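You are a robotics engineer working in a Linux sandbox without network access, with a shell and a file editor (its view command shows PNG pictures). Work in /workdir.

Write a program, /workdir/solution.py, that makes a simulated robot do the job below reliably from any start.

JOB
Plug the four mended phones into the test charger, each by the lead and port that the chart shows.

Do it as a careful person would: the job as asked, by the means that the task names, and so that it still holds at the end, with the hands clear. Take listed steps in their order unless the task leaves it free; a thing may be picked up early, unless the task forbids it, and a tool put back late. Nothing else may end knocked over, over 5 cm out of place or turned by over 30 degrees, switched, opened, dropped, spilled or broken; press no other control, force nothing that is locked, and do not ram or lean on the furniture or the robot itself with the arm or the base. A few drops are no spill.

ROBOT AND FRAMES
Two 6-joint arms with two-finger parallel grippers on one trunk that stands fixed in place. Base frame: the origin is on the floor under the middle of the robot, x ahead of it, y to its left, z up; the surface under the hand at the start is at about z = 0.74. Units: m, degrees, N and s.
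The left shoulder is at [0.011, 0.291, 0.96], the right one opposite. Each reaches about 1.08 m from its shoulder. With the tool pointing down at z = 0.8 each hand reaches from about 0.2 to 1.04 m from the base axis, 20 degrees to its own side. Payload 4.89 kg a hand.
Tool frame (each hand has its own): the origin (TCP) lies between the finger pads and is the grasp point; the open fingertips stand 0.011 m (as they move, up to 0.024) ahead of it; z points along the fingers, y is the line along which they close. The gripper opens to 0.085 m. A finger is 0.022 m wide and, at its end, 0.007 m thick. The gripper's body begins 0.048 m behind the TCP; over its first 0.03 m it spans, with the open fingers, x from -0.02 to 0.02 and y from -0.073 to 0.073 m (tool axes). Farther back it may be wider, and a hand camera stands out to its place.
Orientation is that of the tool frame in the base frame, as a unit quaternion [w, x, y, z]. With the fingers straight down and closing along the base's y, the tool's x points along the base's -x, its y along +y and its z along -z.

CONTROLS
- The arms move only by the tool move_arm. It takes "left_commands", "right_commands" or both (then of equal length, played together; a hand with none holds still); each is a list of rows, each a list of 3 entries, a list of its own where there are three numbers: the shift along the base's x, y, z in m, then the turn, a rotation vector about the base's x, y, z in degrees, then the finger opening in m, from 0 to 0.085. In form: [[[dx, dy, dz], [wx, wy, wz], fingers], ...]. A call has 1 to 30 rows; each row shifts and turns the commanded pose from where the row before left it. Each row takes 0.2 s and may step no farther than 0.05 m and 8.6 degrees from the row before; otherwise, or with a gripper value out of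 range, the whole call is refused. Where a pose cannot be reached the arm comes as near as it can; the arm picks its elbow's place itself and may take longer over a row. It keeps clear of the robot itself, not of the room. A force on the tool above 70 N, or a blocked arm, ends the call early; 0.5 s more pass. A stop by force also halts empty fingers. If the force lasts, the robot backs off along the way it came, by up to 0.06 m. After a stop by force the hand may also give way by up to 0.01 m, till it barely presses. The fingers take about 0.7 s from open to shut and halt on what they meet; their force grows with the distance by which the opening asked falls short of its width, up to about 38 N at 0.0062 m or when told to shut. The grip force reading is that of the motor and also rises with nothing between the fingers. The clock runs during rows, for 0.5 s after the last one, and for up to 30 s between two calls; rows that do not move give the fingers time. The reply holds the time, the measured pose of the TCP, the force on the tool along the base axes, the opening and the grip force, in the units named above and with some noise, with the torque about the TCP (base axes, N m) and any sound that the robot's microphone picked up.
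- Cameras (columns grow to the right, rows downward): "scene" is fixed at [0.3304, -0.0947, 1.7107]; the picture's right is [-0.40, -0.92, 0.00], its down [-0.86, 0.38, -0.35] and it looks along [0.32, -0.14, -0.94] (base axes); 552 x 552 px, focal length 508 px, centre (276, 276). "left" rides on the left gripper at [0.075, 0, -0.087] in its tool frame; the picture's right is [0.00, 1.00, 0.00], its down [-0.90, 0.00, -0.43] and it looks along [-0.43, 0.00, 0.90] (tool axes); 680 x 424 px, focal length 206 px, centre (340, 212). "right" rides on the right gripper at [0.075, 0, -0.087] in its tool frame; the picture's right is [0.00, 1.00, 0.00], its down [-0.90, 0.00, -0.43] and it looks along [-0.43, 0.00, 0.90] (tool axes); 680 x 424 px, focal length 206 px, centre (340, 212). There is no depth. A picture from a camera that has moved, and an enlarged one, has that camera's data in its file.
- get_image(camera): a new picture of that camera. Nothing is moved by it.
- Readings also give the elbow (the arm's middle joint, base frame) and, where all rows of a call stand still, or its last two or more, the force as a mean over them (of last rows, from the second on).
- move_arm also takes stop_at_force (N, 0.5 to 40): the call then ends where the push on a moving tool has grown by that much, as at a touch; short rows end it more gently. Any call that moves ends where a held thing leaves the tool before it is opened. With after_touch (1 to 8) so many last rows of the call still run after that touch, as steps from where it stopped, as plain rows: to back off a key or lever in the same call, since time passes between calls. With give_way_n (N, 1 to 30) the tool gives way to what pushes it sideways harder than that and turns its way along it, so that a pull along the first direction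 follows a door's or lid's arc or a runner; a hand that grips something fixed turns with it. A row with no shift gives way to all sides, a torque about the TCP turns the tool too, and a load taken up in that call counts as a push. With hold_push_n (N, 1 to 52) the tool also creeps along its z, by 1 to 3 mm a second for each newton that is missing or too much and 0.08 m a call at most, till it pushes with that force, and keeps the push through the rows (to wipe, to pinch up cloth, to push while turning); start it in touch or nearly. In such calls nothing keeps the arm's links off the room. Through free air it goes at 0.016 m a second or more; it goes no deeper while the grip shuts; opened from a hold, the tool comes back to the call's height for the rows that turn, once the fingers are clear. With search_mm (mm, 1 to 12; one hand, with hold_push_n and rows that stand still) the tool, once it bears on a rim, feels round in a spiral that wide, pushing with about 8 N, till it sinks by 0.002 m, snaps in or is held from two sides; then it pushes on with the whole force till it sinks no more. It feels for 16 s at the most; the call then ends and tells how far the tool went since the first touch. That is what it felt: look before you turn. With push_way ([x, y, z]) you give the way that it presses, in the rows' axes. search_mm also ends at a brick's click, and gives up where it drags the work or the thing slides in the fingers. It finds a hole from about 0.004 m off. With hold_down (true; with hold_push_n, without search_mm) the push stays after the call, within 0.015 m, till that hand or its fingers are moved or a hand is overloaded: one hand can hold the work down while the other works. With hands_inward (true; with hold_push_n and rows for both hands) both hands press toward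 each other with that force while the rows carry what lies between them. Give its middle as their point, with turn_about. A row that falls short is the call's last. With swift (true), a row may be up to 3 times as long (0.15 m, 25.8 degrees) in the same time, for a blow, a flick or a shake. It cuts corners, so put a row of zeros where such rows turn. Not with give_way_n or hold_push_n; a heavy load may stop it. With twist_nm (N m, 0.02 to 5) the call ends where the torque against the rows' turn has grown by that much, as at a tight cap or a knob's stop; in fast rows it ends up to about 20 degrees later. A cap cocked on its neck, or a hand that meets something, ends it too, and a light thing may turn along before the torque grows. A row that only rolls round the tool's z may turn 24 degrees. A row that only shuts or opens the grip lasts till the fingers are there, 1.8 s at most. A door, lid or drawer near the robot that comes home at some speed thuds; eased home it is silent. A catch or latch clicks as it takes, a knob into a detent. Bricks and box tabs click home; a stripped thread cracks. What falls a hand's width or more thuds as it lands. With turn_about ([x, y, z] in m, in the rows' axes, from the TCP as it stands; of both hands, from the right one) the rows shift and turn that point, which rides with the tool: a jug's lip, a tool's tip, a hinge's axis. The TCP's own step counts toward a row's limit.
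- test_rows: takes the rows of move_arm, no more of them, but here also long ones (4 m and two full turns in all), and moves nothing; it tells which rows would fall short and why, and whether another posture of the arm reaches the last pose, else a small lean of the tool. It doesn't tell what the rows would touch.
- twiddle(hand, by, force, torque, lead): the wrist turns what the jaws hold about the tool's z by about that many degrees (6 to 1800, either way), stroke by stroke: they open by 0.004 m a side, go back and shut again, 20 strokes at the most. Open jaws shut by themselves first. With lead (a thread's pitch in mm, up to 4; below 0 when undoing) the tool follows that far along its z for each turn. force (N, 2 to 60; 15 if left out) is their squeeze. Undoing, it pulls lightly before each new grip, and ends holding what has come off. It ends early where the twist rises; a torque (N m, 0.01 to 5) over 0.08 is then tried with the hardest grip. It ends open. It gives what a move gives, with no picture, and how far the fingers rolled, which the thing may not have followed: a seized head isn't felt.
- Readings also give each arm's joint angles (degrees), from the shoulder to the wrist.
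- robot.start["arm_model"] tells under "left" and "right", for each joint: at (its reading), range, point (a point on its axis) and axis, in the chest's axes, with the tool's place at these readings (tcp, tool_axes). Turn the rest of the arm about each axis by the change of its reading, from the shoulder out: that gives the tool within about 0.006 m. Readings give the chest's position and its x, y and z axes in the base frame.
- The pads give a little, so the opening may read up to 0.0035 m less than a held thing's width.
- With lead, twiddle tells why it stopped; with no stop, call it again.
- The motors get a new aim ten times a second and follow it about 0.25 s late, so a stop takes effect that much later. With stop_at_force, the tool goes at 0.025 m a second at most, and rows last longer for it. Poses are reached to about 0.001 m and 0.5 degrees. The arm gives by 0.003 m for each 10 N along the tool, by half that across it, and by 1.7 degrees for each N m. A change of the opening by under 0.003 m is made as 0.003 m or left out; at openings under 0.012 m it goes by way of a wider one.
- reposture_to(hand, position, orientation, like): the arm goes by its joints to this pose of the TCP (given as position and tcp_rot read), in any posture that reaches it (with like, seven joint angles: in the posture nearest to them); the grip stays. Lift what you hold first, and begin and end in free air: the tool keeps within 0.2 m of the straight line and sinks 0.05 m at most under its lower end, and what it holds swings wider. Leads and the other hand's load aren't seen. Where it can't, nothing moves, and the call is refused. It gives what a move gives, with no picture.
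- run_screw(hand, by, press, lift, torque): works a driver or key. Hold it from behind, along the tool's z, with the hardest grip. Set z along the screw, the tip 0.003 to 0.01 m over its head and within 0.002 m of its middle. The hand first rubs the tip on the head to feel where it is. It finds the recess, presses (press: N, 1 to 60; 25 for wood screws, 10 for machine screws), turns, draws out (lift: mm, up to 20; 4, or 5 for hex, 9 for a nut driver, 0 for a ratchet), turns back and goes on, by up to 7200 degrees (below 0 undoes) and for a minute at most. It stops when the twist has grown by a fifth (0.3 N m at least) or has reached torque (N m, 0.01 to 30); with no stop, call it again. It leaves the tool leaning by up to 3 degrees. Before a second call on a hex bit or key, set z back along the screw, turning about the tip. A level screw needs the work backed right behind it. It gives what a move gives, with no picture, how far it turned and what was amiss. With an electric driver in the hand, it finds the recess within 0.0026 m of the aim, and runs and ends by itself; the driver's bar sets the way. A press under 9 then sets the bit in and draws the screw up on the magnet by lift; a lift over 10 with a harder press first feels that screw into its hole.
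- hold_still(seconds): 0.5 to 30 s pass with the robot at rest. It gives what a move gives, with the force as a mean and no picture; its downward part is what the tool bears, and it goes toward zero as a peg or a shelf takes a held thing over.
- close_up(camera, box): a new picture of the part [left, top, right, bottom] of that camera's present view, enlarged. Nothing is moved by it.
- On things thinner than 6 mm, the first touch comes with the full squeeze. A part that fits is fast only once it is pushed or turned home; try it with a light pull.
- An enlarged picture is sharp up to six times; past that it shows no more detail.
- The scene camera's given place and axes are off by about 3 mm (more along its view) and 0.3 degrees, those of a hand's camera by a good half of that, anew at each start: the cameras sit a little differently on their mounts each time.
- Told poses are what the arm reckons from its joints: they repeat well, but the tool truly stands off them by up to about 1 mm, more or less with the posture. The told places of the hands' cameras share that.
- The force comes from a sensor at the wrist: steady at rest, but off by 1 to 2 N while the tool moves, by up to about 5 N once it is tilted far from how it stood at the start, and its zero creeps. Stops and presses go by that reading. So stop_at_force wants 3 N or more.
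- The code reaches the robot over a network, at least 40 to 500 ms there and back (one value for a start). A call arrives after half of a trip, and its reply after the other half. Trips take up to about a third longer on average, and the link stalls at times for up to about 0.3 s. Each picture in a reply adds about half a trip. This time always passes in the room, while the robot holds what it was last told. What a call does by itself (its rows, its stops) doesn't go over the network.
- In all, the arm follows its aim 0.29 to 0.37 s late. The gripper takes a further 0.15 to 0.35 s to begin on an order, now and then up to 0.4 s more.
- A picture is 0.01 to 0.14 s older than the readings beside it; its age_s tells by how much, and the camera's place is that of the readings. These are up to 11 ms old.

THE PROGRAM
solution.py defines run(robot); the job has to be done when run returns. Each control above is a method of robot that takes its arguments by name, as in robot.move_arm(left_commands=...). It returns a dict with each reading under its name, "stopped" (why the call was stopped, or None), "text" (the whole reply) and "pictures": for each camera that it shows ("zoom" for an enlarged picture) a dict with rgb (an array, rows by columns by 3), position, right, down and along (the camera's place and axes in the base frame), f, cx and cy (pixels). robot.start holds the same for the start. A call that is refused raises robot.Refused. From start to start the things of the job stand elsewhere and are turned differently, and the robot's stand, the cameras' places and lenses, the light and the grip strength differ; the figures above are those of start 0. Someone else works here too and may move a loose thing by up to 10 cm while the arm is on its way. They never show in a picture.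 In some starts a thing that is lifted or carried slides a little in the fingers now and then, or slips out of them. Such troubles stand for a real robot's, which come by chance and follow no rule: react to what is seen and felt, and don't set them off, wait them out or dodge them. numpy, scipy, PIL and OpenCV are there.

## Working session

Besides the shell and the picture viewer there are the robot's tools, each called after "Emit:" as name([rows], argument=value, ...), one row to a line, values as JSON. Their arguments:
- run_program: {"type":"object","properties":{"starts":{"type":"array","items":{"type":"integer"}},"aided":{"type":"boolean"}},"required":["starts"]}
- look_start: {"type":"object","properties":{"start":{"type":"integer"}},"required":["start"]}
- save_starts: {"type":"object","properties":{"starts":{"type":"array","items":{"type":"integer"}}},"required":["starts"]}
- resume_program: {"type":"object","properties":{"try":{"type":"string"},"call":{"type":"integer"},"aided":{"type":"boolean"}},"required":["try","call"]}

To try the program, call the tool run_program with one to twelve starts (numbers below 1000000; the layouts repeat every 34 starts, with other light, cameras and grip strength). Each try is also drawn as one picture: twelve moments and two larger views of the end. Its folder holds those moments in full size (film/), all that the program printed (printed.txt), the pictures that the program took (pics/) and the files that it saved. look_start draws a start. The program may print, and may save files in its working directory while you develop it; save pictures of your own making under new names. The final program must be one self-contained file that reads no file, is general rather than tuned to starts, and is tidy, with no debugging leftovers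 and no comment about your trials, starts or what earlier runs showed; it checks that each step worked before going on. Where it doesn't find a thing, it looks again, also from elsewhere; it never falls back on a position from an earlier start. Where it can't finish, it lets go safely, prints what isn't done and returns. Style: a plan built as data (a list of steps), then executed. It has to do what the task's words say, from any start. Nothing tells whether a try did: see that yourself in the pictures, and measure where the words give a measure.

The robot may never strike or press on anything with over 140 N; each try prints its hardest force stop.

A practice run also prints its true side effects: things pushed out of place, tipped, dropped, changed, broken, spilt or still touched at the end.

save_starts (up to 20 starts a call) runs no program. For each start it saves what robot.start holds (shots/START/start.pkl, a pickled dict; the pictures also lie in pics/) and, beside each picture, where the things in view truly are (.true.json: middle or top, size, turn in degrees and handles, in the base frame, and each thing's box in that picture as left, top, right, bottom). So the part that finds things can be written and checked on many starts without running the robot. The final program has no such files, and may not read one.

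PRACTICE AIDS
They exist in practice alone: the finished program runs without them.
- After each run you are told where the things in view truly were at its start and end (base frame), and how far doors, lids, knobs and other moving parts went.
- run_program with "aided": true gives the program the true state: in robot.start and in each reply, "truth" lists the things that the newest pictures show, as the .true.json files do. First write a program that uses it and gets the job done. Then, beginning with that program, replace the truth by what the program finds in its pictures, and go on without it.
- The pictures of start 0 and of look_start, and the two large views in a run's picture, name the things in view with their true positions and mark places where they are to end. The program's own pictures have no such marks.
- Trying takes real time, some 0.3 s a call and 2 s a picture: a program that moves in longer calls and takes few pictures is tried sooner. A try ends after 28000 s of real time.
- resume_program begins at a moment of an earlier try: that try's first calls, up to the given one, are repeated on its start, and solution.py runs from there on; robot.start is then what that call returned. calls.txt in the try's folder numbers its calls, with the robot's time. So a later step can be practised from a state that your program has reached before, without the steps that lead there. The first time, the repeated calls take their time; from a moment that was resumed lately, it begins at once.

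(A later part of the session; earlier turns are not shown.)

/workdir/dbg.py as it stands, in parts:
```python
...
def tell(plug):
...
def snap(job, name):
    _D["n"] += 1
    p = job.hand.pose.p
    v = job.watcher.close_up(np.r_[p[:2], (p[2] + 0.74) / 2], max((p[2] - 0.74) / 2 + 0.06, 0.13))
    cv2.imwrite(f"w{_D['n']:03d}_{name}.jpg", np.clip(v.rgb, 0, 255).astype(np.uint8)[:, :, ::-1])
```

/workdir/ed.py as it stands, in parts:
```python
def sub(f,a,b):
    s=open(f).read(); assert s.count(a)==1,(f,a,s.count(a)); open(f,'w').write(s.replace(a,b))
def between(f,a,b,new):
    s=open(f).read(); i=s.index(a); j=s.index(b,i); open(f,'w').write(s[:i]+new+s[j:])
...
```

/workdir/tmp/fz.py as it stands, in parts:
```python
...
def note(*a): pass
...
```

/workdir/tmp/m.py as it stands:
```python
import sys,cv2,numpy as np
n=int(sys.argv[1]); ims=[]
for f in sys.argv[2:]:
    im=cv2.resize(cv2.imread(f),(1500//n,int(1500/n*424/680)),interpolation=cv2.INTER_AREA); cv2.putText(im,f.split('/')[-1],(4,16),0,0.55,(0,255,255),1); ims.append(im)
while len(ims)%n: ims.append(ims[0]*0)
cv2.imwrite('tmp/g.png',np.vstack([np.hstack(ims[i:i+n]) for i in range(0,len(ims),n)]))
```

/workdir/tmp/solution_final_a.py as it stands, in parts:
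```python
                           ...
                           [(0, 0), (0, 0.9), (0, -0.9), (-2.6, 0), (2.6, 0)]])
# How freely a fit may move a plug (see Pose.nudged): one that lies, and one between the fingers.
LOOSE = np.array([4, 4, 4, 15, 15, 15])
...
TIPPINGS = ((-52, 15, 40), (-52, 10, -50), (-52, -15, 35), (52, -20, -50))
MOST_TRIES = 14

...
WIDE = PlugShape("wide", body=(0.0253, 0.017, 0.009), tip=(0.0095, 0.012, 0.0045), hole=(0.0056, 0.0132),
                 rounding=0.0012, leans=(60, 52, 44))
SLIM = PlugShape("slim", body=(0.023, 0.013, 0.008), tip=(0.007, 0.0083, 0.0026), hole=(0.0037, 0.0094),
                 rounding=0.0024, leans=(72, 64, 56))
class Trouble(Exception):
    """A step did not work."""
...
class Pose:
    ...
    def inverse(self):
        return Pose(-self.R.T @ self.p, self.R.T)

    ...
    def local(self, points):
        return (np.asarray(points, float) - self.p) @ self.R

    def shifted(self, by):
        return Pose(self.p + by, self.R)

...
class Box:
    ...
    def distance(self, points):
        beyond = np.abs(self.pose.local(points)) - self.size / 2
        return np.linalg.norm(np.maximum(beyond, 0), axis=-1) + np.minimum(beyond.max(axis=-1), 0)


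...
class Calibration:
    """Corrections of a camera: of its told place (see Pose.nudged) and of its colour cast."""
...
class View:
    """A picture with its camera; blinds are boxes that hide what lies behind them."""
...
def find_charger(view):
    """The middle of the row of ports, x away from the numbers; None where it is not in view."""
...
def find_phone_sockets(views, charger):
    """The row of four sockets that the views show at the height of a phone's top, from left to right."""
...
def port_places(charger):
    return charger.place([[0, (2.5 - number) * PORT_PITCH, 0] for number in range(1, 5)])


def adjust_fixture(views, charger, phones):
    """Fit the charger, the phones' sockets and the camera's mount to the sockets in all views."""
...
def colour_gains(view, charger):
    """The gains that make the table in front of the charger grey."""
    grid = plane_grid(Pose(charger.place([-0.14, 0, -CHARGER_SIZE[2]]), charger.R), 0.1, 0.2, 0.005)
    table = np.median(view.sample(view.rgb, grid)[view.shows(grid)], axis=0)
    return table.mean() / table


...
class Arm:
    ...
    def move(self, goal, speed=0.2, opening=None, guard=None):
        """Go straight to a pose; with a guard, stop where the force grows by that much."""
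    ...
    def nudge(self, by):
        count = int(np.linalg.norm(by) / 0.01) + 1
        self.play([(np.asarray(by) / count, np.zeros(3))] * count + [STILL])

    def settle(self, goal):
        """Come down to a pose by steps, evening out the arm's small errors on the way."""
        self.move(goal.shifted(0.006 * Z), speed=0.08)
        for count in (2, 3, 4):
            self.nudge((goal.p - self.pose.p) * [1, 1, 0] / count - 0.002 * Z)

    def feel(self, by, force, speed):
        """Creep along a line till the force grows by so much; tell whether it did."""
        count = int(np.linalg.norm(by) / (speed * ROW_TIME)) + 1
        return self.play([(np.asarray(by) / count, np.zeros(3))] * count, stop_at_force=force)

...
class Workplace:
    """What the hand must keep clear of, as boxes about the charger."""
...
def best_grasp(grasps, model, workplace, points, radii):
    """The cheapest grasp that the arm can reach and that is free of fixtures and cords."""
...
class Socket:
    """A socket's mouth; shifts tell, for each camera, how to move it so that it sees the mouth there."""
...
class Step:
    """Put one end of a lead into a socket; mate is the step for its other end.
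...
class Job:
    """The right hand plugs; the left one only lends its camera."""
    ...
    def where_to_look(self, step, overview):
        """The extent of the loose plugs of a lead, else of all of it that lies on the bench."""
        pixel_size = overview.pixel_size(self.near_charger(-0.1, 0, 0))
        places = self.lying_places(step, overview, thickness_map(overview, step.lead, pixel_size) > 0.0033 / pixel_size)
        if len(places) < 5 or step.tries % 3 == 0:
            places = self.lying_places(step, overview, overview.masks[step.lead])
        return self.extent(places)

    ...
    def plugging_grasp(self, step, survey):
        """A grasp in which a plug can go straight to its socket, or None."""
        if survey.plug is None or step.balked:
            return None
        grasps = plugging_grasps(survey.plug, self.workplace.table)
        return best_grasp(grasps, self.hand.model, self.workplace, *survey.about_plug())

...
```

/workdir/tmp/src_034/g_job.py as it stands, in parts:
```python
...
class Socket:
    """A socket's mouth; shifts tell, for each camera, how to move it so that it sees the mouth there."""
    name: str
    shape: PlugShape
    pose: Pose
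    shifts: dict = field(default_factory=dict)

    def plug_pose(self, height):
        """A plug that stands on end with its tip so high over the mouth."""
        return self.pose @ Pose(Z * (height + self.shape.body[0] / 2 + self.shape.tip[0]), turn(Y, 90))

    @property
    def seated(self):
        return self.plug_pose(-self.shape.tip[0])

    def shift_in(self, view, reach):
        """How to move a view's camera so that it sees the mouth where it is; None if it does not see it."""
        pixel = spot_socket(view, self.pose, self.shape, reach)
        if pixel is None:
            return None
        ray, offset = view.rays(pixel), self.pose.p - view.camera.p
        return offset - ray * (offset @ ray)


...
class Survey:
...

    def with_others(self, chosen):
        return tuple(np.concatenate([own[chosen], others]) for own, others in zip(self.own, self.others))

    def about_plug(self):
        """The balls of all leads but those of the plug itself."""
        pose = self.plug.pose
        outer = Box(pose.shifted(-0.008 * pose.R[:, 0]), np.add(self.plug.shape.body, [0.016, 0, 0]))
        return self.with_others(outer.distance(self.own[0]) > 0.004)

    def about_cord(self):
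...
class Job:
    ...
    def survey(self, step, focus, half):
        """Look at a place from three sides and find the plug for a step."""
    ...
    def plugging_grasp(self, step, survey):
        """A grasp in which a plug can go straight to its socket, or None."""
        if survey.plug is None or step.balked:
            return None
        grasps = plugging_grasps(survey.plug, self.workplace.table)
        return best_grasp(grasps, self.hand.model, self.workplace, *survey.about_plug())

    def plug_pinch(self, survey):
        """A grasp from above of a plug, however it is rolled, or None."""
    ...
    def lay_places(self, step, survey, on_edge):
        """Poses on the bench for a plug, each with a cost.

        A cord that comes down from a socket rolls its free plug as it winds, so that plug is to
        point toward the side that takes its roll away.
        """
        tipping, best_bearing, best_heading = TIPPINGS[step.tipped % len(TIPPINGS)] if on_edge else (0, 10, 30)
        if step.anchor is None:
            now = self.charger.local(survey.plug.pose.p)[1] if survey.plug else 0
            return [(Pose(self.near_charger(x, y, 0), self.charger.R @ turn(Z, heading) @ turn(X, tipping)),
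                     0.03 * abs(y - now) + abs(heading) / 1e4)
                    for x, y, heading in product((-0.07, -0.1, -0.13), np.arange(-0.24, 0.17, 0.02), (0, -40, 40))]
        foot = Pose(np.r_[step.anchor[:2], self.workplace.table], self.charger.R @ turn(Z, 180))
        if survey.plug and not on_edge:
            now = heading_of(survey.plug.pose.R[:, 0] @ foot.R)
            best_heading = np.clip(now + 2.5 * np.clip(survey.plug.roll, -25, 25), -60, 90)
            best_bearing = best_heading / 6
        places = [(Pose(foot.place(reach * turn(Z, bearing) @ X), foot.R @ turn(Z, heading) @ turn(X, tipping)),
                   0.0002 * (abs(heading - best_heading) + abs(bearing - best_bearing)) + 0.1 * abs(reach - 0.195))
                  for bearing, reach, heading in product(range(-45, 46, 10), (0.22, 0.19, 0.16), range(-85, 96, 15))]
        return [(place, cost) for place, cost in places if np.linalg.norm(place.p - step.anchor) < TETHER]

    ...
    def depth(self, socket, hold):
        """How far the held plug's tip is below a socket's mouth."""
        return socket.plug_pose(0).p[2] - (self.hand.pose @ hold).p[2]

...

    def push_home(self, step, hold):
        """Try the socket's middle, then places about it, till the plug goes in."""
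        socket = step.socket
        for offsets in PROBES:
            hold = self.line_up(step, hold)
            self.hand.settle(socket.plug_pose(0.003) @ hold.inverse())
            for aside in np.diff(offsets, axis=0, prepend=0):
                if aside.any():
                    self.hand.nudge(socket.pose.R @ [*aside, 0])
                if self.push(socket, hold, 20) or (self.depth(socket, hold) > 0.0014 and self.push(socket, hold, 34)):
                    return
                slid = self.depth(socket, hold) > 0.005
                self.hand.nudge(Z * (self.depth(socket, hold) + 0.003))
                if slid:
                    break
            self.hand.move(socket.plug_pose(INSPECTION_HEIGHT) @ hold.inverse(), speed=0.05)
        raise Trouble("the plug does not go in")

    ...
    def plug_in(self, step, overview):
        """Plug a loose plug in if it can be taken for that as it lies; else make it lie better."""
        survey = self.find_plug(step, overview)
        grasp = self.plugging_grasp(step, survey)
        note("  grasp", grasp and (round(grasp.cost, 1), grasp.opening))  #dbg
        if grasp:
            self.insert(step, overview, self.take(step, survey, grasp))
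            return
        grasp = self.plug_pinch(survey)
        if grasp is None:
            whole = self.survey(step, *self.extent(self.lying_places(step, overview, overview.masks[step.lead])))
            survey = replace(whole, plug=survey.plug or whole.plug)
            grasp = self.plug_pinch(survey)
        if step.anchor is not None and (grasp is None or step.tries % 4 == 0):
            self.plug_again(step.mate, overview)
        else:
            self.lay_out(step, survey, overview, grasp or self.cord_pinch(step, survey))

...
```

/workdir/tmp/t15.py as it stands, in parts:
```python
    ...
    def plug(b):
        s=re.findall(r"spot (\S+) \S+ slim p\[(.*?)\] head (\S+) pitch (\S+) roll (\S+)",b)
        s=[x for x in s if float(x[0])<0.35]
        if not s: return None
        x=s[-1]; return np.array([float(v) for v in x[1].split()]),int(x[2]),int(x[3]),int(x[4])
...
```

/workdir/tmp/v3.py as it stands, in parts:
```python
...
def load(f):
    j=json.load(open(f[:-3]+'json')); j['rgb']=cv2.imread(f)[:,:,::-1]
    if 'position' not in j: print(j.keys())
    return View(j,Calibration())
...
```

View /workdir/tmp/g135.png

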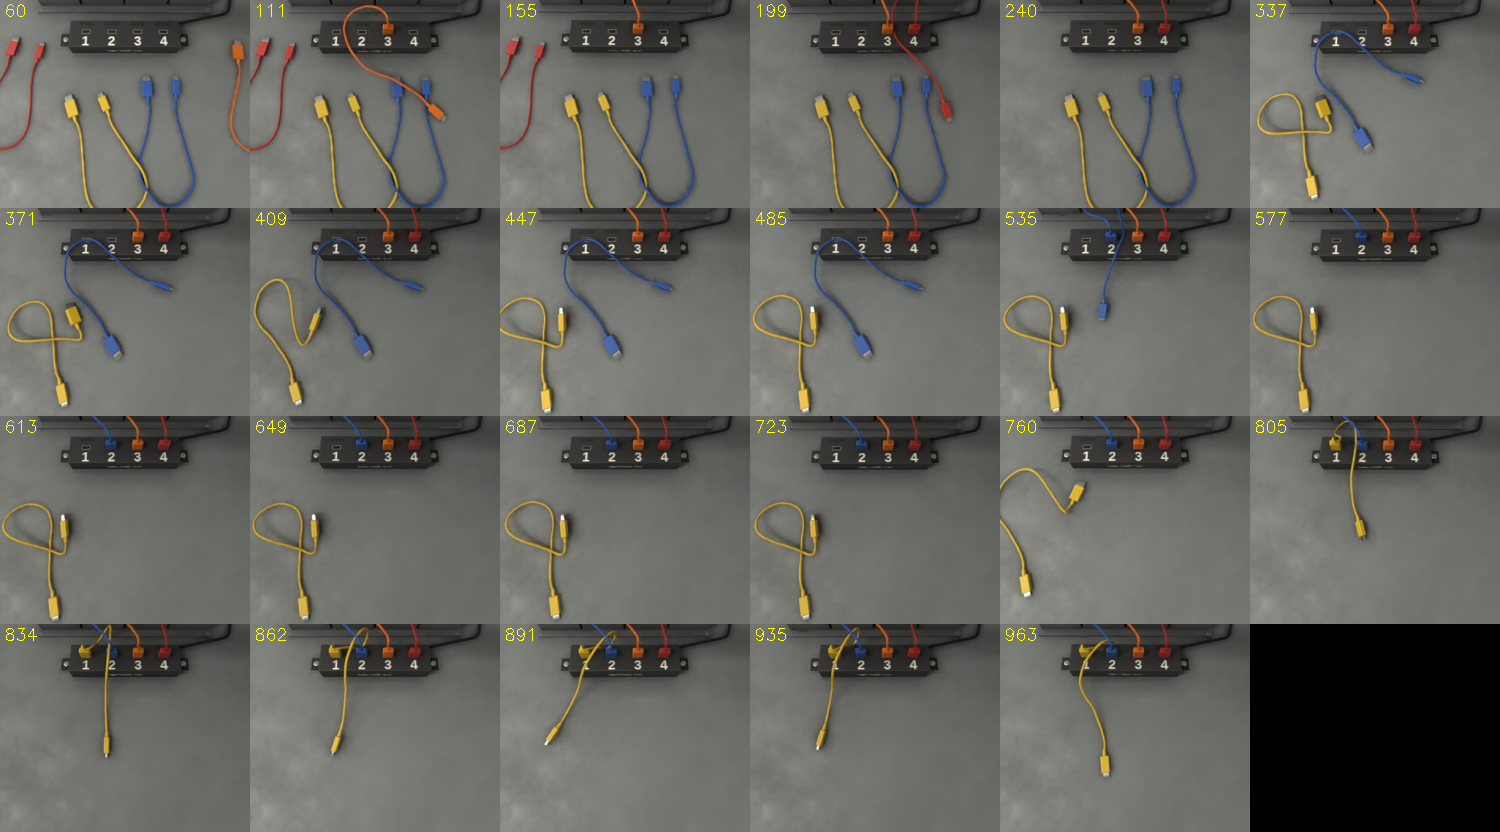

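View /workdir/tmp/g131.png

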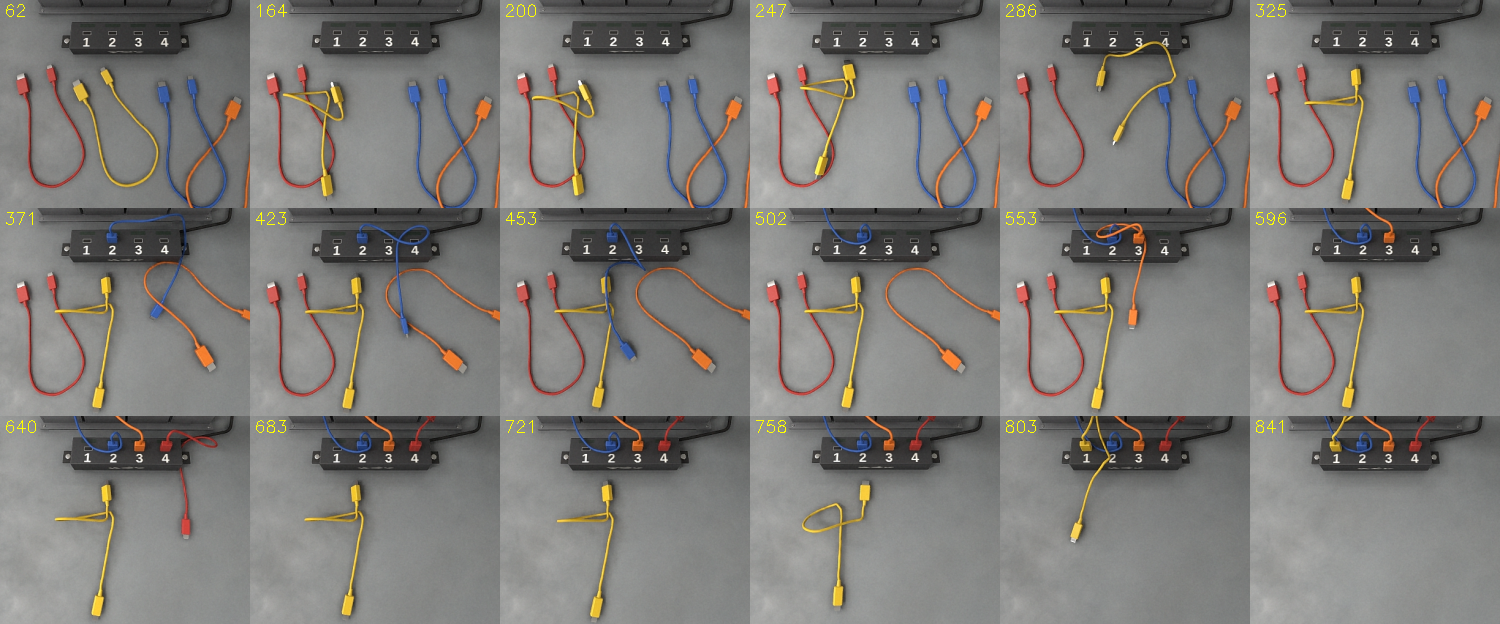

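View /workdir/tmp/g128.png

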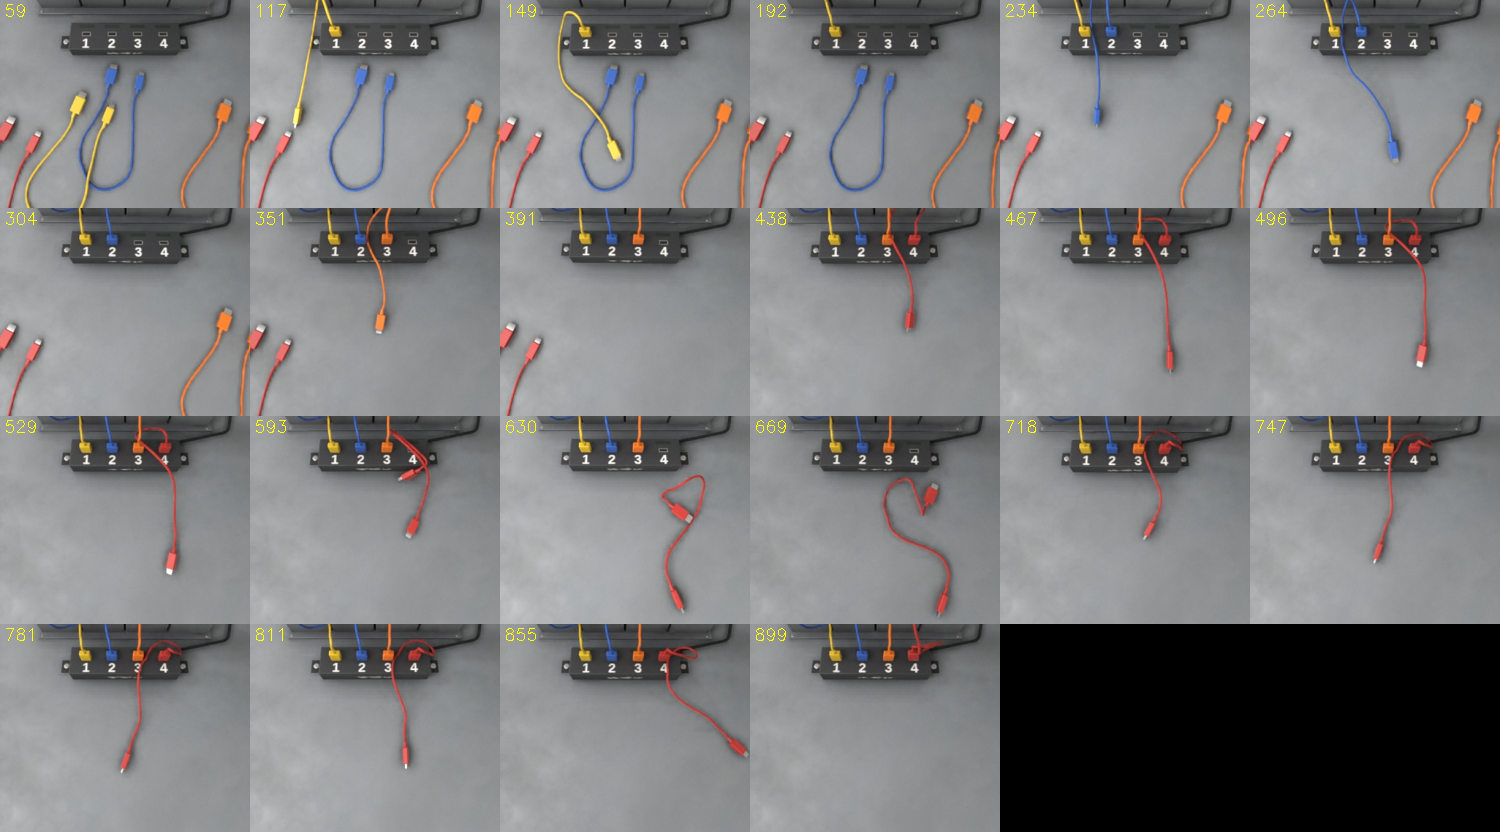

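```bash
cd /workdir && L(){ ls runs/036_start$1/pics/*.png | awk -F/ -v a=$2 -v b=$3 '{split($NF,x,"_"); if (x[1]>=a && x[1]<=b) print}'; }; L 131 62 160 | sed 's/.*\///' | tr '\n' ' '; echo; L 135 240 335 | sed 's/.*\///' | tr '\n' ' '; echo; L 128 529 592 | sed 's/.*\///' | tr '\n' ' '
```

```text
062_zoom.png 065_zoom.png 067_zoom.png 070_zoom.png 074_zoom.png 091_zoom.png 092_zoom.png 115_zoom.png 116_zoom.png 156_zoom.png 158_zoom.png 160_zoom.png 
240_zoom.png 242_zoom.png 244_zoom.png 246_zoom.png 248_zoom.png 250_zoom.png 253_zoom.png 256_zoom.png 270_zoom.png 271_zoom.png 292_zoom.png 293_zoom.png 329_zoom.png 331_zoom.png 333_zoom.png 335_zoom.png 
529_zoom.png 531_zoom.png 533_zoom.png 535_zoom.png 551_zoom.png 553_zoom.png 568_zoom.png 569_zoom.png 585_zoom.png 587_zoom.png 589_zoom.png 591_zoom.png 
```

```bash
cd /workdir && P(){ s=$1; shift; for n in "$@"; do echo runs/036_start$s/pics/${n}_zoom.png; done; }; python3 tmp/m.py 3 $(P 131 074 091 092 115 116 156) $(P 135 270 271 292 293) $(P 128 568 569); sed -n 80,150p runs/036_start131/calls.txt | awk '{printf "%s:%s ", $1, $2}'
```

```text
80:192.1 81:195.7 82:197.2 83:198.7 84:202.3 85:203.8 86:205.3 87:208.8 88:210.3 89:212.2 90:212.7 91:213.3 92:215.7 93:217.1 94:218.6 95:220.1 96:223.8 97:225.4 98:226.8 99:230.2 100:231.7 101:233.1 102:236.6 103:238.1 104:239.6 105:243.2 106:244.6 107:246.1 108:249.7 109:251.4 110:253.3 111:257.5 112:259.0 113:261.2 114:265.4 115:271.3 116:273.0 117:276.9 118:279.0 119:281.0 120:283.2 121:285.4 122:287.3 123:289.4 124:295.0 125:295.5 126:298.0 127:298.4 128:300.7 129:301.1 130:303.6 131:304.0 132:306.8 133:307.3 134:310.9 135:311.4 136:314.3 137:314.8 138:317.7 139:318.1 140:325.9 141:326.4 142:329.6 143:330.0 144:332.9 145:333.3 146:343.5 147:345.7 148:346.1 149:348.5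 150:352.4 
```

View /workdir/tmp/g.png

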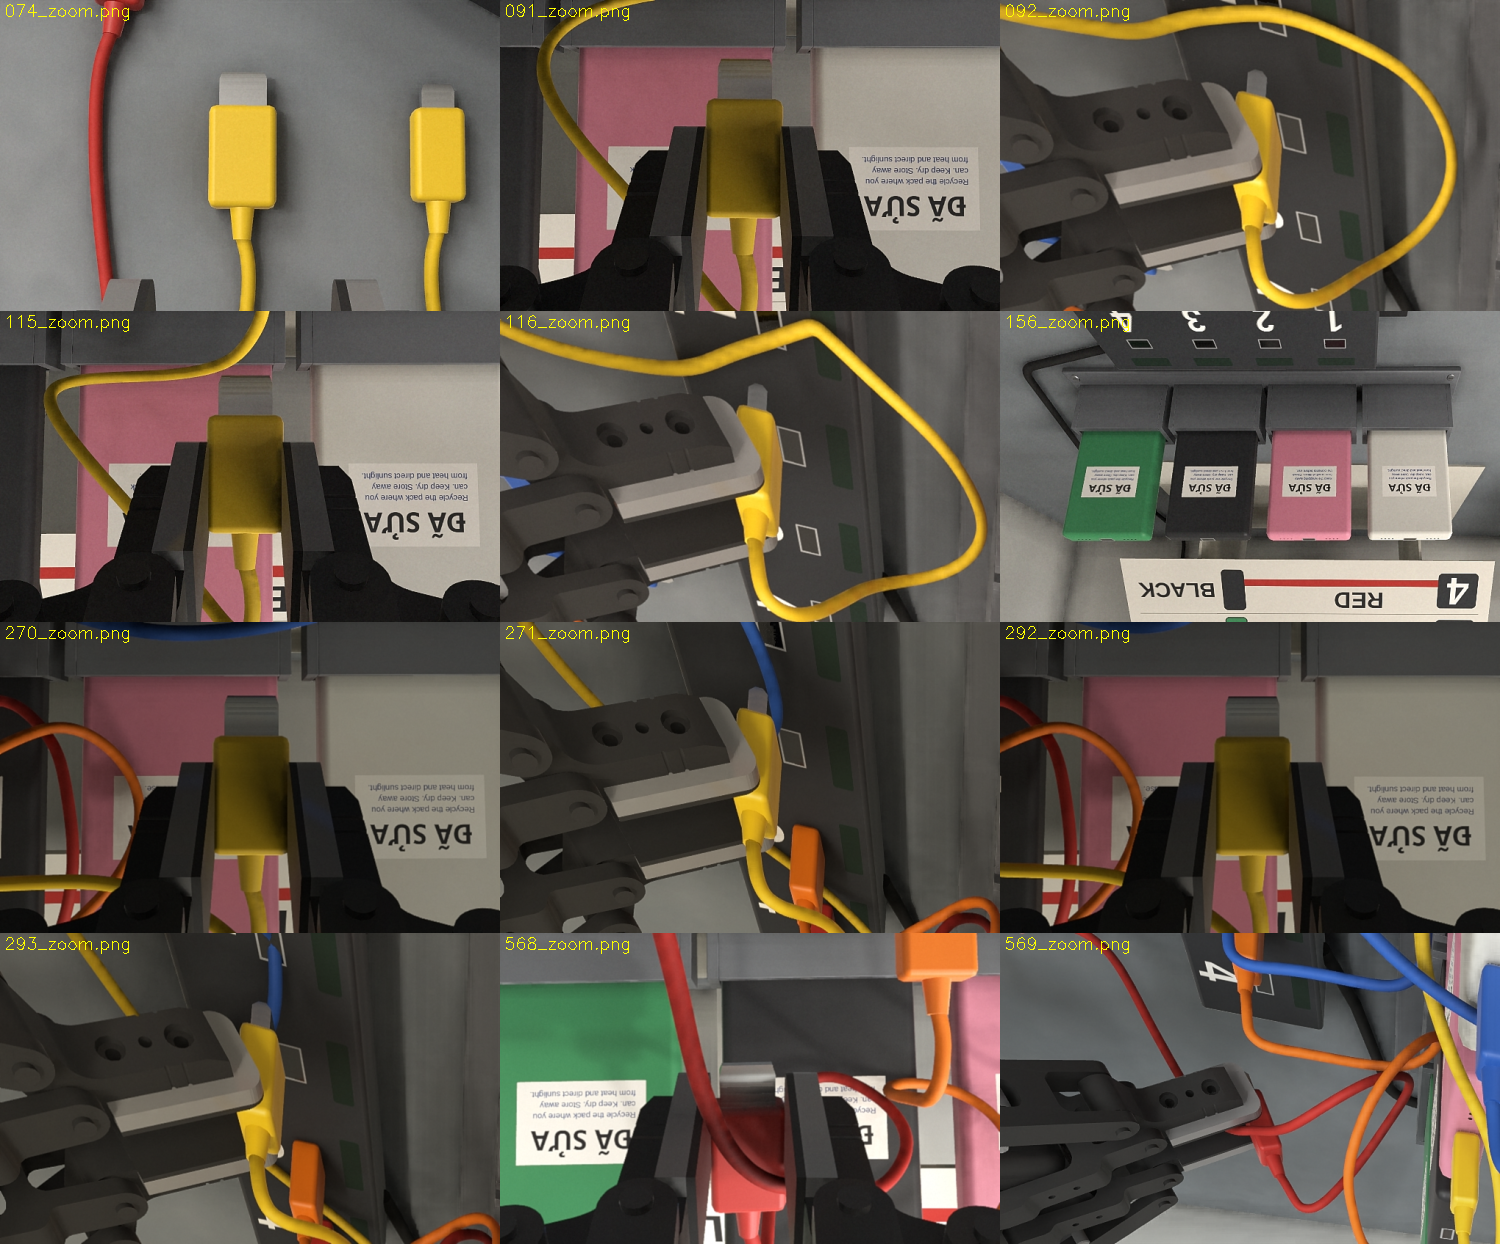

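```bash
cd /workdir && f=$(grep -l "does not go in" runs/*/log.txt); for x in $f; do echo $x; grep -B14 "does not go in" $x | grep -E "push|inspect " | cut -c1-110 | tail -12; done; echo; echo "all pushes that stopped near the mouth:"; grep -h "  push" runs/03[0-4]_*/log.txt | sed 's/\[/ /; s/\]/ /' | awk '$3<4{print $2,$3,$6,$7}' | sort -k2 -n | tr '\n' ';'; echo; grep -h "  push" runs/03[0-4]_*/log.txt | wc -l
```

```text
runs/013_start0/log.txt
  push 20 [-0.2052  0.4395  0.2957] [1.3, 1.4, 4.1] 0.0137
  push 20 [ 0.0309  1.0094 -0.2134] [1.3, 1.8, 1.5] 0.0137
  push 20 [-0.0742 -0.4658 -0.1217] [1.5, 1.1, 3.9] 0.0137
  inspect 0.22 [-0.2783 -0.4001  0.6291] [-0.5 -4.1 -1.2] slim p[ 0.8036 -0.2877  0.9279] head -6 pitch -87 ro
  push 20 [ 2.0539 -0.8119 -0.0509] [1.3, 0.4, 3.7] 0.0132
  push 20 [-0.4499  0.3917  1.1334] [1.8, 0.8, 0.4] 0.0132
  push 20 [ 0.4329 -0.2419 -1.9872] [2.0, 1.0, 3.7] 0.0132
runs/014_start0/log.txt
  inspect [0.1  0.79] [-0.8 -0.4 -1.3] [-0.  0.  0.]  slim yellow plug err [-1.   0.7 -0.2]
  push 20 [0.6 0.6 0.2] None 0.0148
  push 20 [ 0.7 -0.3 -0.9] None 0.0148
  push 20 [ 1.  -0.4  0.8] None 0.0148
  push 20 [ 0.8 -0.2 -2.6] None 0.0148
  push 20 [0.7 0.6 1.4] None 0.0148
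  inspect [0.1  0.64] [-0.1 -0.1  0.3] [-0.  0. -0.]  slim yellow plug err [-0.5  0.4  0.3]
  push 20 [ 0.3  0.1 -0.4] None 0.0148
  push 20 [0.5 0.4 0.1] None 0.0148
  push 20 [ 0.7 -1.  -0.1] None 0.0148
  push 20 [ 0.7  0.1 -2.8] None 0.0148
  push 20 [ 0.7 -0.4  2.4] None 0.0148
runs/014_start1/log.txt
  inspect [0.13 0.59] [-0.3  0.6  1.4] [-0.1 -0.  -0. ]  slim yellow plug err [ 1.3 -0.1 -0.5]
  push 20 [0.7 0.4 0.1] None 0.0151
  push 20 [ 0.7  0.4 -0.8] None 0.0151
  push 20 [ 0.8 -0.3  1.4] None 0.0151
  push 20 [ 0.6  0.3 -2. ] None 0.0151
  push 20 [ 0.6 -0.1  2.1] None 0.0151
  inspect [0.14 0.67] [ 0.1 -0.1 -0.1] [ 0.1 -0.1 -0. ]  slim yellow plug err [ 0.8 -0.5 -0.4]
  push 20 [ 0.9  0.1 -0.1] None 0.0151
  push 20 [1.  0.9 0.1] None 0.0151
  push 20 [ 0.8 -1.1 -0.1] None 0.0151
  push 20 [ 0.9 -0.2 -2.6] None 0.0151
  push 20 [0.9 0.6 1.8] None 0.0151
runs/032_start27/log.txt
  push 20 [ 1.1 -0.3 -1.5] None 0.0127
  push 20 [ 1.1 -0.5  0.1] None 0.0127
  push 20 [ 1.3 -0.8 -2.4] None 0.0127
  push 20 [ 5.9 -0.9  2.1] None 0.0127
  push 34 [ 9.6 -0.7  0.3] None 0.0127
  inspect [0.07 0.58] [-2.1 -0.  -0.4] [ -0.  -15.3  -0. ]  slim orange plug err [-0.9  0.2  0.3]
  inspect [0.07 0.59] [-0.  -0.   0.3] [ 0.  -0.1  0. ]  slim orange plug err [-0.   0.2  1. ]
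  push 20 [ 1.1 -0.1  0.1] None 0.0127
  push 20 [1.5 0.6 0.5] None 0.0127
  push 34 [15.5  0.  -1.7] None 0.0127

all pushes that stopped near the mouth:
20 -1.8 None 0.0168;20 -1.4 None 0.0168;20 -0.9 None 0.0168;20 -0.8 None 0.0168;20 -0.5 None 0.0127;20 -0.5 None 0.0128;20 -0.5 None 0.0168;20 -0.2 None 0.0128;20 -0.2 None 0.0128;20 -0.2 None 0.013;20 -0.1 None 0.0128;20 -0.1 None 0.013;20 -0.1 None 0.013;20 0. None 0.0128;20 0. None 0.013;20 0.1 None 0.0129;20 0.2 None 0.0127;20 0.2 None 0.0127;20 0.2 None 0.013;20 0.2 None 0.013;20 0.2 None 0.013;20 0.2 None 0.0131;20 0.2 None 0.0132;20 0.3 None 0.013;20 0.3 None 0.0131;20 0.4 None 0.013;20 0.4 None 0.0168;20 0.4 None 0.0169;20 0.5 None 0.0169;20 0.6 None 0.0169;20 0.7 None 0.0127;20 0.7 None 0.0129;20 0.7 None 0.0169;20 0.8 None 0.0168;20 0.9 None 0.0167;20 0.9 None 0.0167;20 1. None 0.0168;20 1.1 None 0.0127;20 1.1 None 0.0127;20 1.1 None 0.0127;20 1.2 None 0.0168;20 1.2 None 0.0172;20 1.2 None 0.0173;20 1.3 None 0.0127;20 1.3 None 0.0168;20 1.4 None 0.0173;20 1.5 None 0.0127;20 1.5 None 0.0128;20 2.1 None 0.0133;20 2.6 None 0.0131;20 2.7 None 0.0133;20 2.7 None 0.0137;20 2.8 None 0.0131;20 2.8 None 0.0132;20 2.9 None 0.0129;20 2.9 None 0.0132;20 2.9 None 0.0133;20 3. None 0.0133;20 3. None 0.0172;20 3.1 None 0.0132;20 3.1 None 0.0171;20 3.2 None 0.0133;20 3.3 None 0.0173;20 3.5 None 0.0133;20 3.5 None 0.0133;20 3.9 None 0.0172;
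438
```

```bash
cd /workdir && grep -nE "push 20 \[ ?-(1\.[0-9]|0\.[5-9])" runs/03[0-4]_*/log.txt | cut -c1-120; f=$(grep -lE "push 20 \[ ?-1\.8" runs/03[0-4]_*/log.txt); for x in $f; do grep -B6 -A14 -E "push 20 \[ ?-1\.8" $x | cut -c1-130; done
```

```text
runs/033_start29/log.txt:38:  push 20 [-1.8 -1.5 -0.1] None 0.0168
runs/033_start29/log.txt:39:  push 20 [-0.9 -1.8 -0.5] None 0.0168
runs/033_start29/log.txt:40:  push 20 [-0.8 -1.5 -0.3] None 0.0168
runs/033_start29/log.txt:41:  push 20 [-0.5 -2.4 -1.8] None 0.0168
runs/033_start29/log.txt:42:  push 20 [-1.4 -3.6  0.8] None 0.0168
runs/033_start61/log.txt:122:  push 20 [-0.5 -1.8  0.3] None 0.0127
runs/034_start46/log.txt:100:  push 20 [-0.5  0.  -1.3] None 0.0128
  hover 0.09 wide p[ 0.7313 -0.1405  0.7451] head 30 pitch -0 roll -0
  closed 0.0168 [ 0.1  0.7 -1. ]
  lane -0.04 0.035
  kept 4 inspect
  tilt [-0.  -0.8 -0. ]
  inspect [0.04 0.11] [ 0.  -0.5 -0.3] [-0. -0. -0.] wide p[ 0.8261 -0.1493  0.8244] head 5 pitch -90 roll 4
  push 20 [-1.8 -1.5 -0.1] None 0.0168
  push 20 [-0.9 -1.8 -0.5] None 0.0168
  push 20 [-0.8 -1.5 -0.3] None 0.0168
  push 20 [-0.5 -2.4 -1.8] None 0.0168
  push 20 [-1.4 -3.6  0.8] None 0.0168
  kept 6 inspect
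  tilt [-0.1 -0.8  0. ]
  inspect [0.04 0.1 ] [-0.1 -0.   0.3] [-0.1 -0.   0. ] wide p[ 0.8264 -0.1493  0.8231] head -156 pitch -90 roll 28
  push 20 [ 9.7  0.4 -0.2] snap 0.0168
  review the yellow lead into port 1 0.13 [-1.3  0.9 -1.8]
review []
  covered yellow 0
  covered blue 1
  covered orange 1
  covered red 0
```

```bash
cd /workdir && cp -r src tmp/src_036 && cat ed.py && python3 - <<'E'
from ed import *
sub(A,'''# How freely a fit''','''# Places beside a socket's middle from which to sweep a cord off it.
SWEEPS = 0.001 * np.array([(0, 13, 0), (-10, 0, 0), (0, -13, 0), (10, 0, 0)])
# How freely a fit''')
sub(A,"MOST_TRIES = 14","MOST_TRIES = 20")
sub(G,'''    def about_plug(self):
        """The balls of all leads but those of the plug itself."""
        pose = self.plug.pose
        outer = Box(pose.shifted(-0.008 * pose.R[:, 0]), np.add(self.plug.shape.body, [0.016, 0, 0]))
        return self.with_others(outer.distance(self.own[0]) > 0.004)
''','''    def about_plug(self, give):
        """The balls of all leads but those of the plug itself; its own cord may be pushed aside by give."""
        pose = self.plug.pose
        outer = Box(pose.shifted(-0.008 * pose.R[:, 0]), np.add(self.plug.shape.body, [0.016, 0, 0]))
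        return self.with_others(outer.distance(self.own[0]) > 0.004, give)
''')
sub(G,'''    def with_others(self, chosen):
        return tuple(np.concatenate([own[chosen], others]) for own, others in zip(self.own, self.others))
''','''    def with_others(self, chosen, give=0.0):
        points, radii = (part[chosen] for part in self.own)
        return np.vstack([points, self.others[0]]), np.r_[radii - give, self.others[1]]
''')
sub(G,'''    @property
    def anchor(self):''','''    @property
    def give(self):
        """How far the fingers may push the lead's own cord aside: the more, the more tries have failed."""
        return 0.002 * min(max(self.tries - 2, 0), 4)

    @property
    def anchor(self):''')
sub(G,'''        return best_grasp(grasps, self.hand.model, self.workplace, *survey.about_plug())

    def plug_pinch(self, survey):''','''        return best_grasp(grasps, self.hand.model, self.workplace, *survey.about_plug(step.give))

    def plug_pinch(self, step, survey):''')
sub(G,"*survey.about_plug())","*survey.about_plug(step.give))")
s=open(G).read(); s=s.replace("self.plug_pinch(survey)","self.plug_pinch(step, survey)"); open(G,'w').write(s)
sub(G,'''        tipping, best_bearing, best_heading = TIPPINGS[step.tipped % len(TIPPINGS)] if on_edge else (0, 10, 30)
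        if step.anchor is None:
            now''','''        tipping, best_bearing, best_heading = TIPPINGS[step.tipped % len(TIPPINGS)] if on_edge else (0, 10, 30)
        if step.anchor is None:
            tipping = abs(tipping) * (-1) ** step.tipped
            now''')
sub(G,'''    def push_home(self, step, hold):''','''    def lower_to(self, socket, hold, height):
        """Lower the plug gently till its tip is so high over a socket's mouth; tell whether the way was free."""
        return not self.hand.feel(Z * (self.depth(socket, hold) + height), 4, 0.006)

    def sweep(self, socket, hold):
        """Push a cord that lies across a socket aside with the plug's tip, starting from a free side."""
        middle = socket.plug_pose(0.001) @ hold.inverse()
        for side in SWEEPS @ socket.pose.R.T:
            self.hand.nudge(Z * (self.depth(socket, hold) + 0.007))
            self.hand.move(middle.shifted(side + 0.006 * Z), speed=0.05)
            free = self.lower_to(socket, hold, 0.001); note("  sweep", side, round(1000 * self.depth(socket, hold), 1), free)  #dbg
            if free:
                self.hand.feel(-2 * side, 5, 0.015)
                break
        for share in (1, 0.5):
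            self.hand.nudge(share * (middle.p - self.hand.pose.p) * [1, 1, 0])

    def push_home(self, step, hold):''')
sub(G,'''            self.hand.settle(socket.plug_pose(0.003) @ hold.inverse())
''','''            self.hand.settle(socket.plug_pose(0.003) @ hold.inverse())
            if not self.lower_to(socket, hold, 0.0007):
                note("  blocked", round(1000 * self.depth(socket, hold), 1))  #dbg
                self.sweep(socket, hold)
''')
E
grep -n "def sweep" -A16 src/g_job.py
```

```text
def sub(f,a,b):
    s=open(f).read(); assert s.count(a)==1,(f,a,s.count(a)); open(f,'w').write(s.replace(a,b))
def between(f,a,b,new):
    s=open(f).read(); i=s.index(a); j=s.index(b,i); open(f,'w').write(s[:i]+new+s[j:])
A='src/a_head.py'; B='src/b_view.py'; C='src/c_fixture.py'; D='src/d_leads.py'; E='src/e_arm.py'; F='src/f_grasp.py'; G='src/g_job.py'
576:    def sweep(self, socket, hold):
577-        """Push a cord that lies across a socket aside with the plug's tip, starting from a free side."""
578-        middle = socket.plug_pose(0.001) @ hold.inverse()
579-        for side in SWEEPS @ socket.pose.R.T:
580-            self.hand.nudge(Z * (self.depth(socket, hold) + 0.007))
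581-            self.hand.move(middle.shifted(side + 0.006 * Z), speed=0.05)
582-            free = self.lower_to(socket, hold, 0.001); note("  sweep", side, round(1000 * self.depth(socket, hold), 1), free)  #dbg
583-            if free:
584-                self.hand.feel(-2 * side, 5, 0.015)
585-                break
586-        for share in (1, 0.5):
587-            self.hand.nudge(share * (middle.p - self.hand.pose.p) * [1, 1, 0])
588-
589-    def push_home(self, step, hold):
590-        """Try the socket's middle, then places about it, till the plug goes in."""
591-        socket = step.socket
592-        for offsets in PROBES:
```

```bash
cd /workdir && python3 - <<'E'
from ed import *
between(G,'    def sweep(self','    def push_home','''    def sweep(self, socket, hold):
        """Push a cord that lies across a socket aside with the plug's tip, starting from a free side."""
        over = (socket.plug_pose(0.007) @ hold.inverse()).p
        for side in SWEEPS @ socket.pose.R.T:
            self.hand.nudge(Z * (over - self.hand.pose.p))
            self.hand.nudge(over + side - self.hand.pose.p)
            if self.lower_to(socket, hold, 0.001):
                note("  sweep", side, round(1000 * self.depth(socket, hold), 1)); snap(self, "before")  #dbg
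                self.hand.feel(-2 * side, 5, 0.015)
                for share in (1, 0.5):
                    self.hand.nudge(share * (over - self.hand.pose.p) * [1, 1, 0])
                note("  swept", (1000 * socket.plug_pose(0).local((self.hand.pose @ hold).p)).round(1)); snap(self, "after")  #dbg
                return
        raise Trouble("something lies on the socket")

''')
E
sed -i 's/v = job.watcher.close_up(np.r_\[p\[:2\], (p\[2\] + 0.74) \/ 2\], max((p\[2\] - 0.74) \/ 2 + 0.06, 0.13))/v = job.watcher.close_up(p + [0.015, 0, -0.02], 0.05)/' dbg.py; tail -5 dbg.py
cat > tmp/c1.py <<'E'
exec(open('/workdir/dev.py').read())
os.chdir('/workdir/tmp')
def note(*a): pass
def keep(*a): pass
def show(*a): pass
run=sys.argv[1]; d=f'/workdir/runs/{run}/pics/'
fs=sorted(glob.glob(d+'*.json'),key=lambda f:int(f.split('/')[-1].split('_')[0]))
num=lambda f:int(f.split('/')[-1].split('_')[0])
cal=Calibration()
def V(f):
    j=json.load(open(f)); j['rgb']=cv2.imread(f[:-4]+'png')[:,:,::-1]; return View(j,cal)
f0=[f for f in fs if num(f)>0][0]; ch=find_charger(V(f0)); cal.gains=colour_gains(V(f0),ch)
zs=[f for f in fs if 'zoom' in f]; vs=[V(f) for f in zs[:5]]
ch,ph,cal.mount=adjust_fixture(vs,ch,find_phone_sockets(vs,ch)); print(ch.p,ph,cal.mount,cal.gains)
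pickle.dump((ch.p,ch.R,ph,cal.mount,cal.gains),open(f'fix_{run}.pkl','wb'))
class R:
    class Refused(Exception): pass
R.start=pickle.load(open('/workdir/shots/0/start.pkl','rb'))
j=Job(R); j.charger=ch; j.workplace=Workplace(ch,ph); j.rise=lambda:None
for i,f in enumerate(zs):
    if abs(json.load(open(f))['position'][2]-1.16)<0.006 and num(f)>=int(sys.argv[2]):
        wide=Step('yellow',Socket('p',WIDE,Pose(port_places(ch)[0],ch.R))); slim=Step('yellow',Socket('q',SLIM,Pose(ph[1],ch.R))); wide.mate,slim.mate=slim,wide
        wide.tries=1; focus,half=j.where_to_look(wide,V(f)); it=iter(V(g) for g in zs[i+1:i+4]); j.look_from=lambda *a: next(it)
        sv=j.survey(wide,focus,half); out=[]
        for t in (1,3,4,5,6):
            wide.tries=t; g=j.plugging_grasp(wide,sv); p=j.plug_pinch(wide,sv); out.append((t,g and round(float(g.cost),1),p and round(float(p.cost),1)))
        print(num(f),sv.plug and tell(sv.plug),out,flush=True)
E
timeout 550 python3 tmp/c1.py 036_start126 400
```

```text
def snap(job, name):
    _D["n"] += 1
    p = job.hand.pose.p
    v = job.watcher.close_up(p + [0.015, 0, -0.02], 0.05)
    cv2.imwrite(f"w{_D['n']:03d}_{name}.jpg", np.clip(v.rgb, 0, 255).astype(np.uint8)[:, :, ::-1])
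[ 0.7252 -0.1656  0.7756] [[ 0.8027 -0.0426  0.8853]
 [ 0.8026 -0.1246  0.8853]
 [ 0.8024 -0.2066  0.8853]
 [ 0.8024 -0.2888  0.8853]] [-1.2107  1.358  -2.901  -0.0525 -0.1579  0.2264] [0.9871 0.9938 1.0197]
408 wide p[ 0.6012 -0.0814  0.7442] head 63 pitch -1 roll -3 [(1, None, None), (3, None, None), (4, None, None), (5, None, None), (6, 1.5, None)]
447 wide p[ 0.4862 -0.0371  0.7486] head -89 pitch 18 roll 10 [(1, 1.6, None), (3, 1.6, None), (4, 1.6, 3.2), (5, 1.6, 2.5), (6, 1.6, 2.5)]
492 wide p[ 0.5668 -0.0496  0.7458] head -51 pitch -4 roll 9 [(1, None, None), (3, None, None), (4, None, 3.6), (5, None, 1.4), (6, None, 0.3)]
537 wide p[ 0.6521 -0.0491  0.7447] head -2 pitch 0 roll -7 [(1, None, 6.0), (3, 6.2, 2.5), (4, 3.6, 2.0), (5, 2.8, 2.0), (6, 1.0, 2.0)]
582 wide p[ 0.6059 -0.0476  0.7447] head -23 pitch 0 roll -7 [(1, None, 6.3), (3, None, 3.1), (4, None, 2.1), (5, None, 2.1), (6, None, 2.1)]
620 wide p[ 0.6546 -0.0456  0.7457] head 175 pitch 12 roll 0 [(1, None, None), (3, None, None), (4, None, None), (5, None, None), (6, None, None)]
664 wide p[ 0.6442 -0.0513  0.7452] head -109 pitch 2 roll -6 [(1, None, None), (3, None, None), (4, None, None), (5, 4.6, 1.9), (6, 2.0, 0.4)]
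701 wide p[ 0.509  -0.0534  0.7476] head 163 pitch 0 roll 87 [(1, None, 0.1), (3, None, 0.1), (4, None, 0.1), (5, None, 0.1), (6, None, 0.1)]
744 wide p[ 0.6003 -0.0797  0.7436] head 61 pitch -2 roll -0 [(1, None, None), (3, None, None), (4, None, None), (5, None, None), (6, 7.5, 2.3)]
781 wide p[ 0.5899 -0.1046  0.7449] head -114 pitch 4 roll -2 [(1, None, None), (3, None, None), (4, None, None), (5, 2.8, None), (6, 1.1, 6.2)]
813 wide p[ 0.5105 -0.0961  0.7475] head 162 pitch 0 roll 86 [(1, None, 0.1), (3, None, 0.1), (4, None, 0.1), (5, None, 0.1), (6, None, 0.1)]
856 wide p[ 0.5952 -0.12    0.7439] head -114 pitch 2 roll 0 [(1, None, None), (3, None, None), (4, None, None), (5, None, 4.2), (6, None, 2.4)]
885 wide p[ 0.5942 -0.121   0.745 ] head -115 pitch 4 roll 5 [(1, None, None), (3, None, None), (4, 8.6, None), (5, 3.0, None), (6, 0.5, 3.7)]
```

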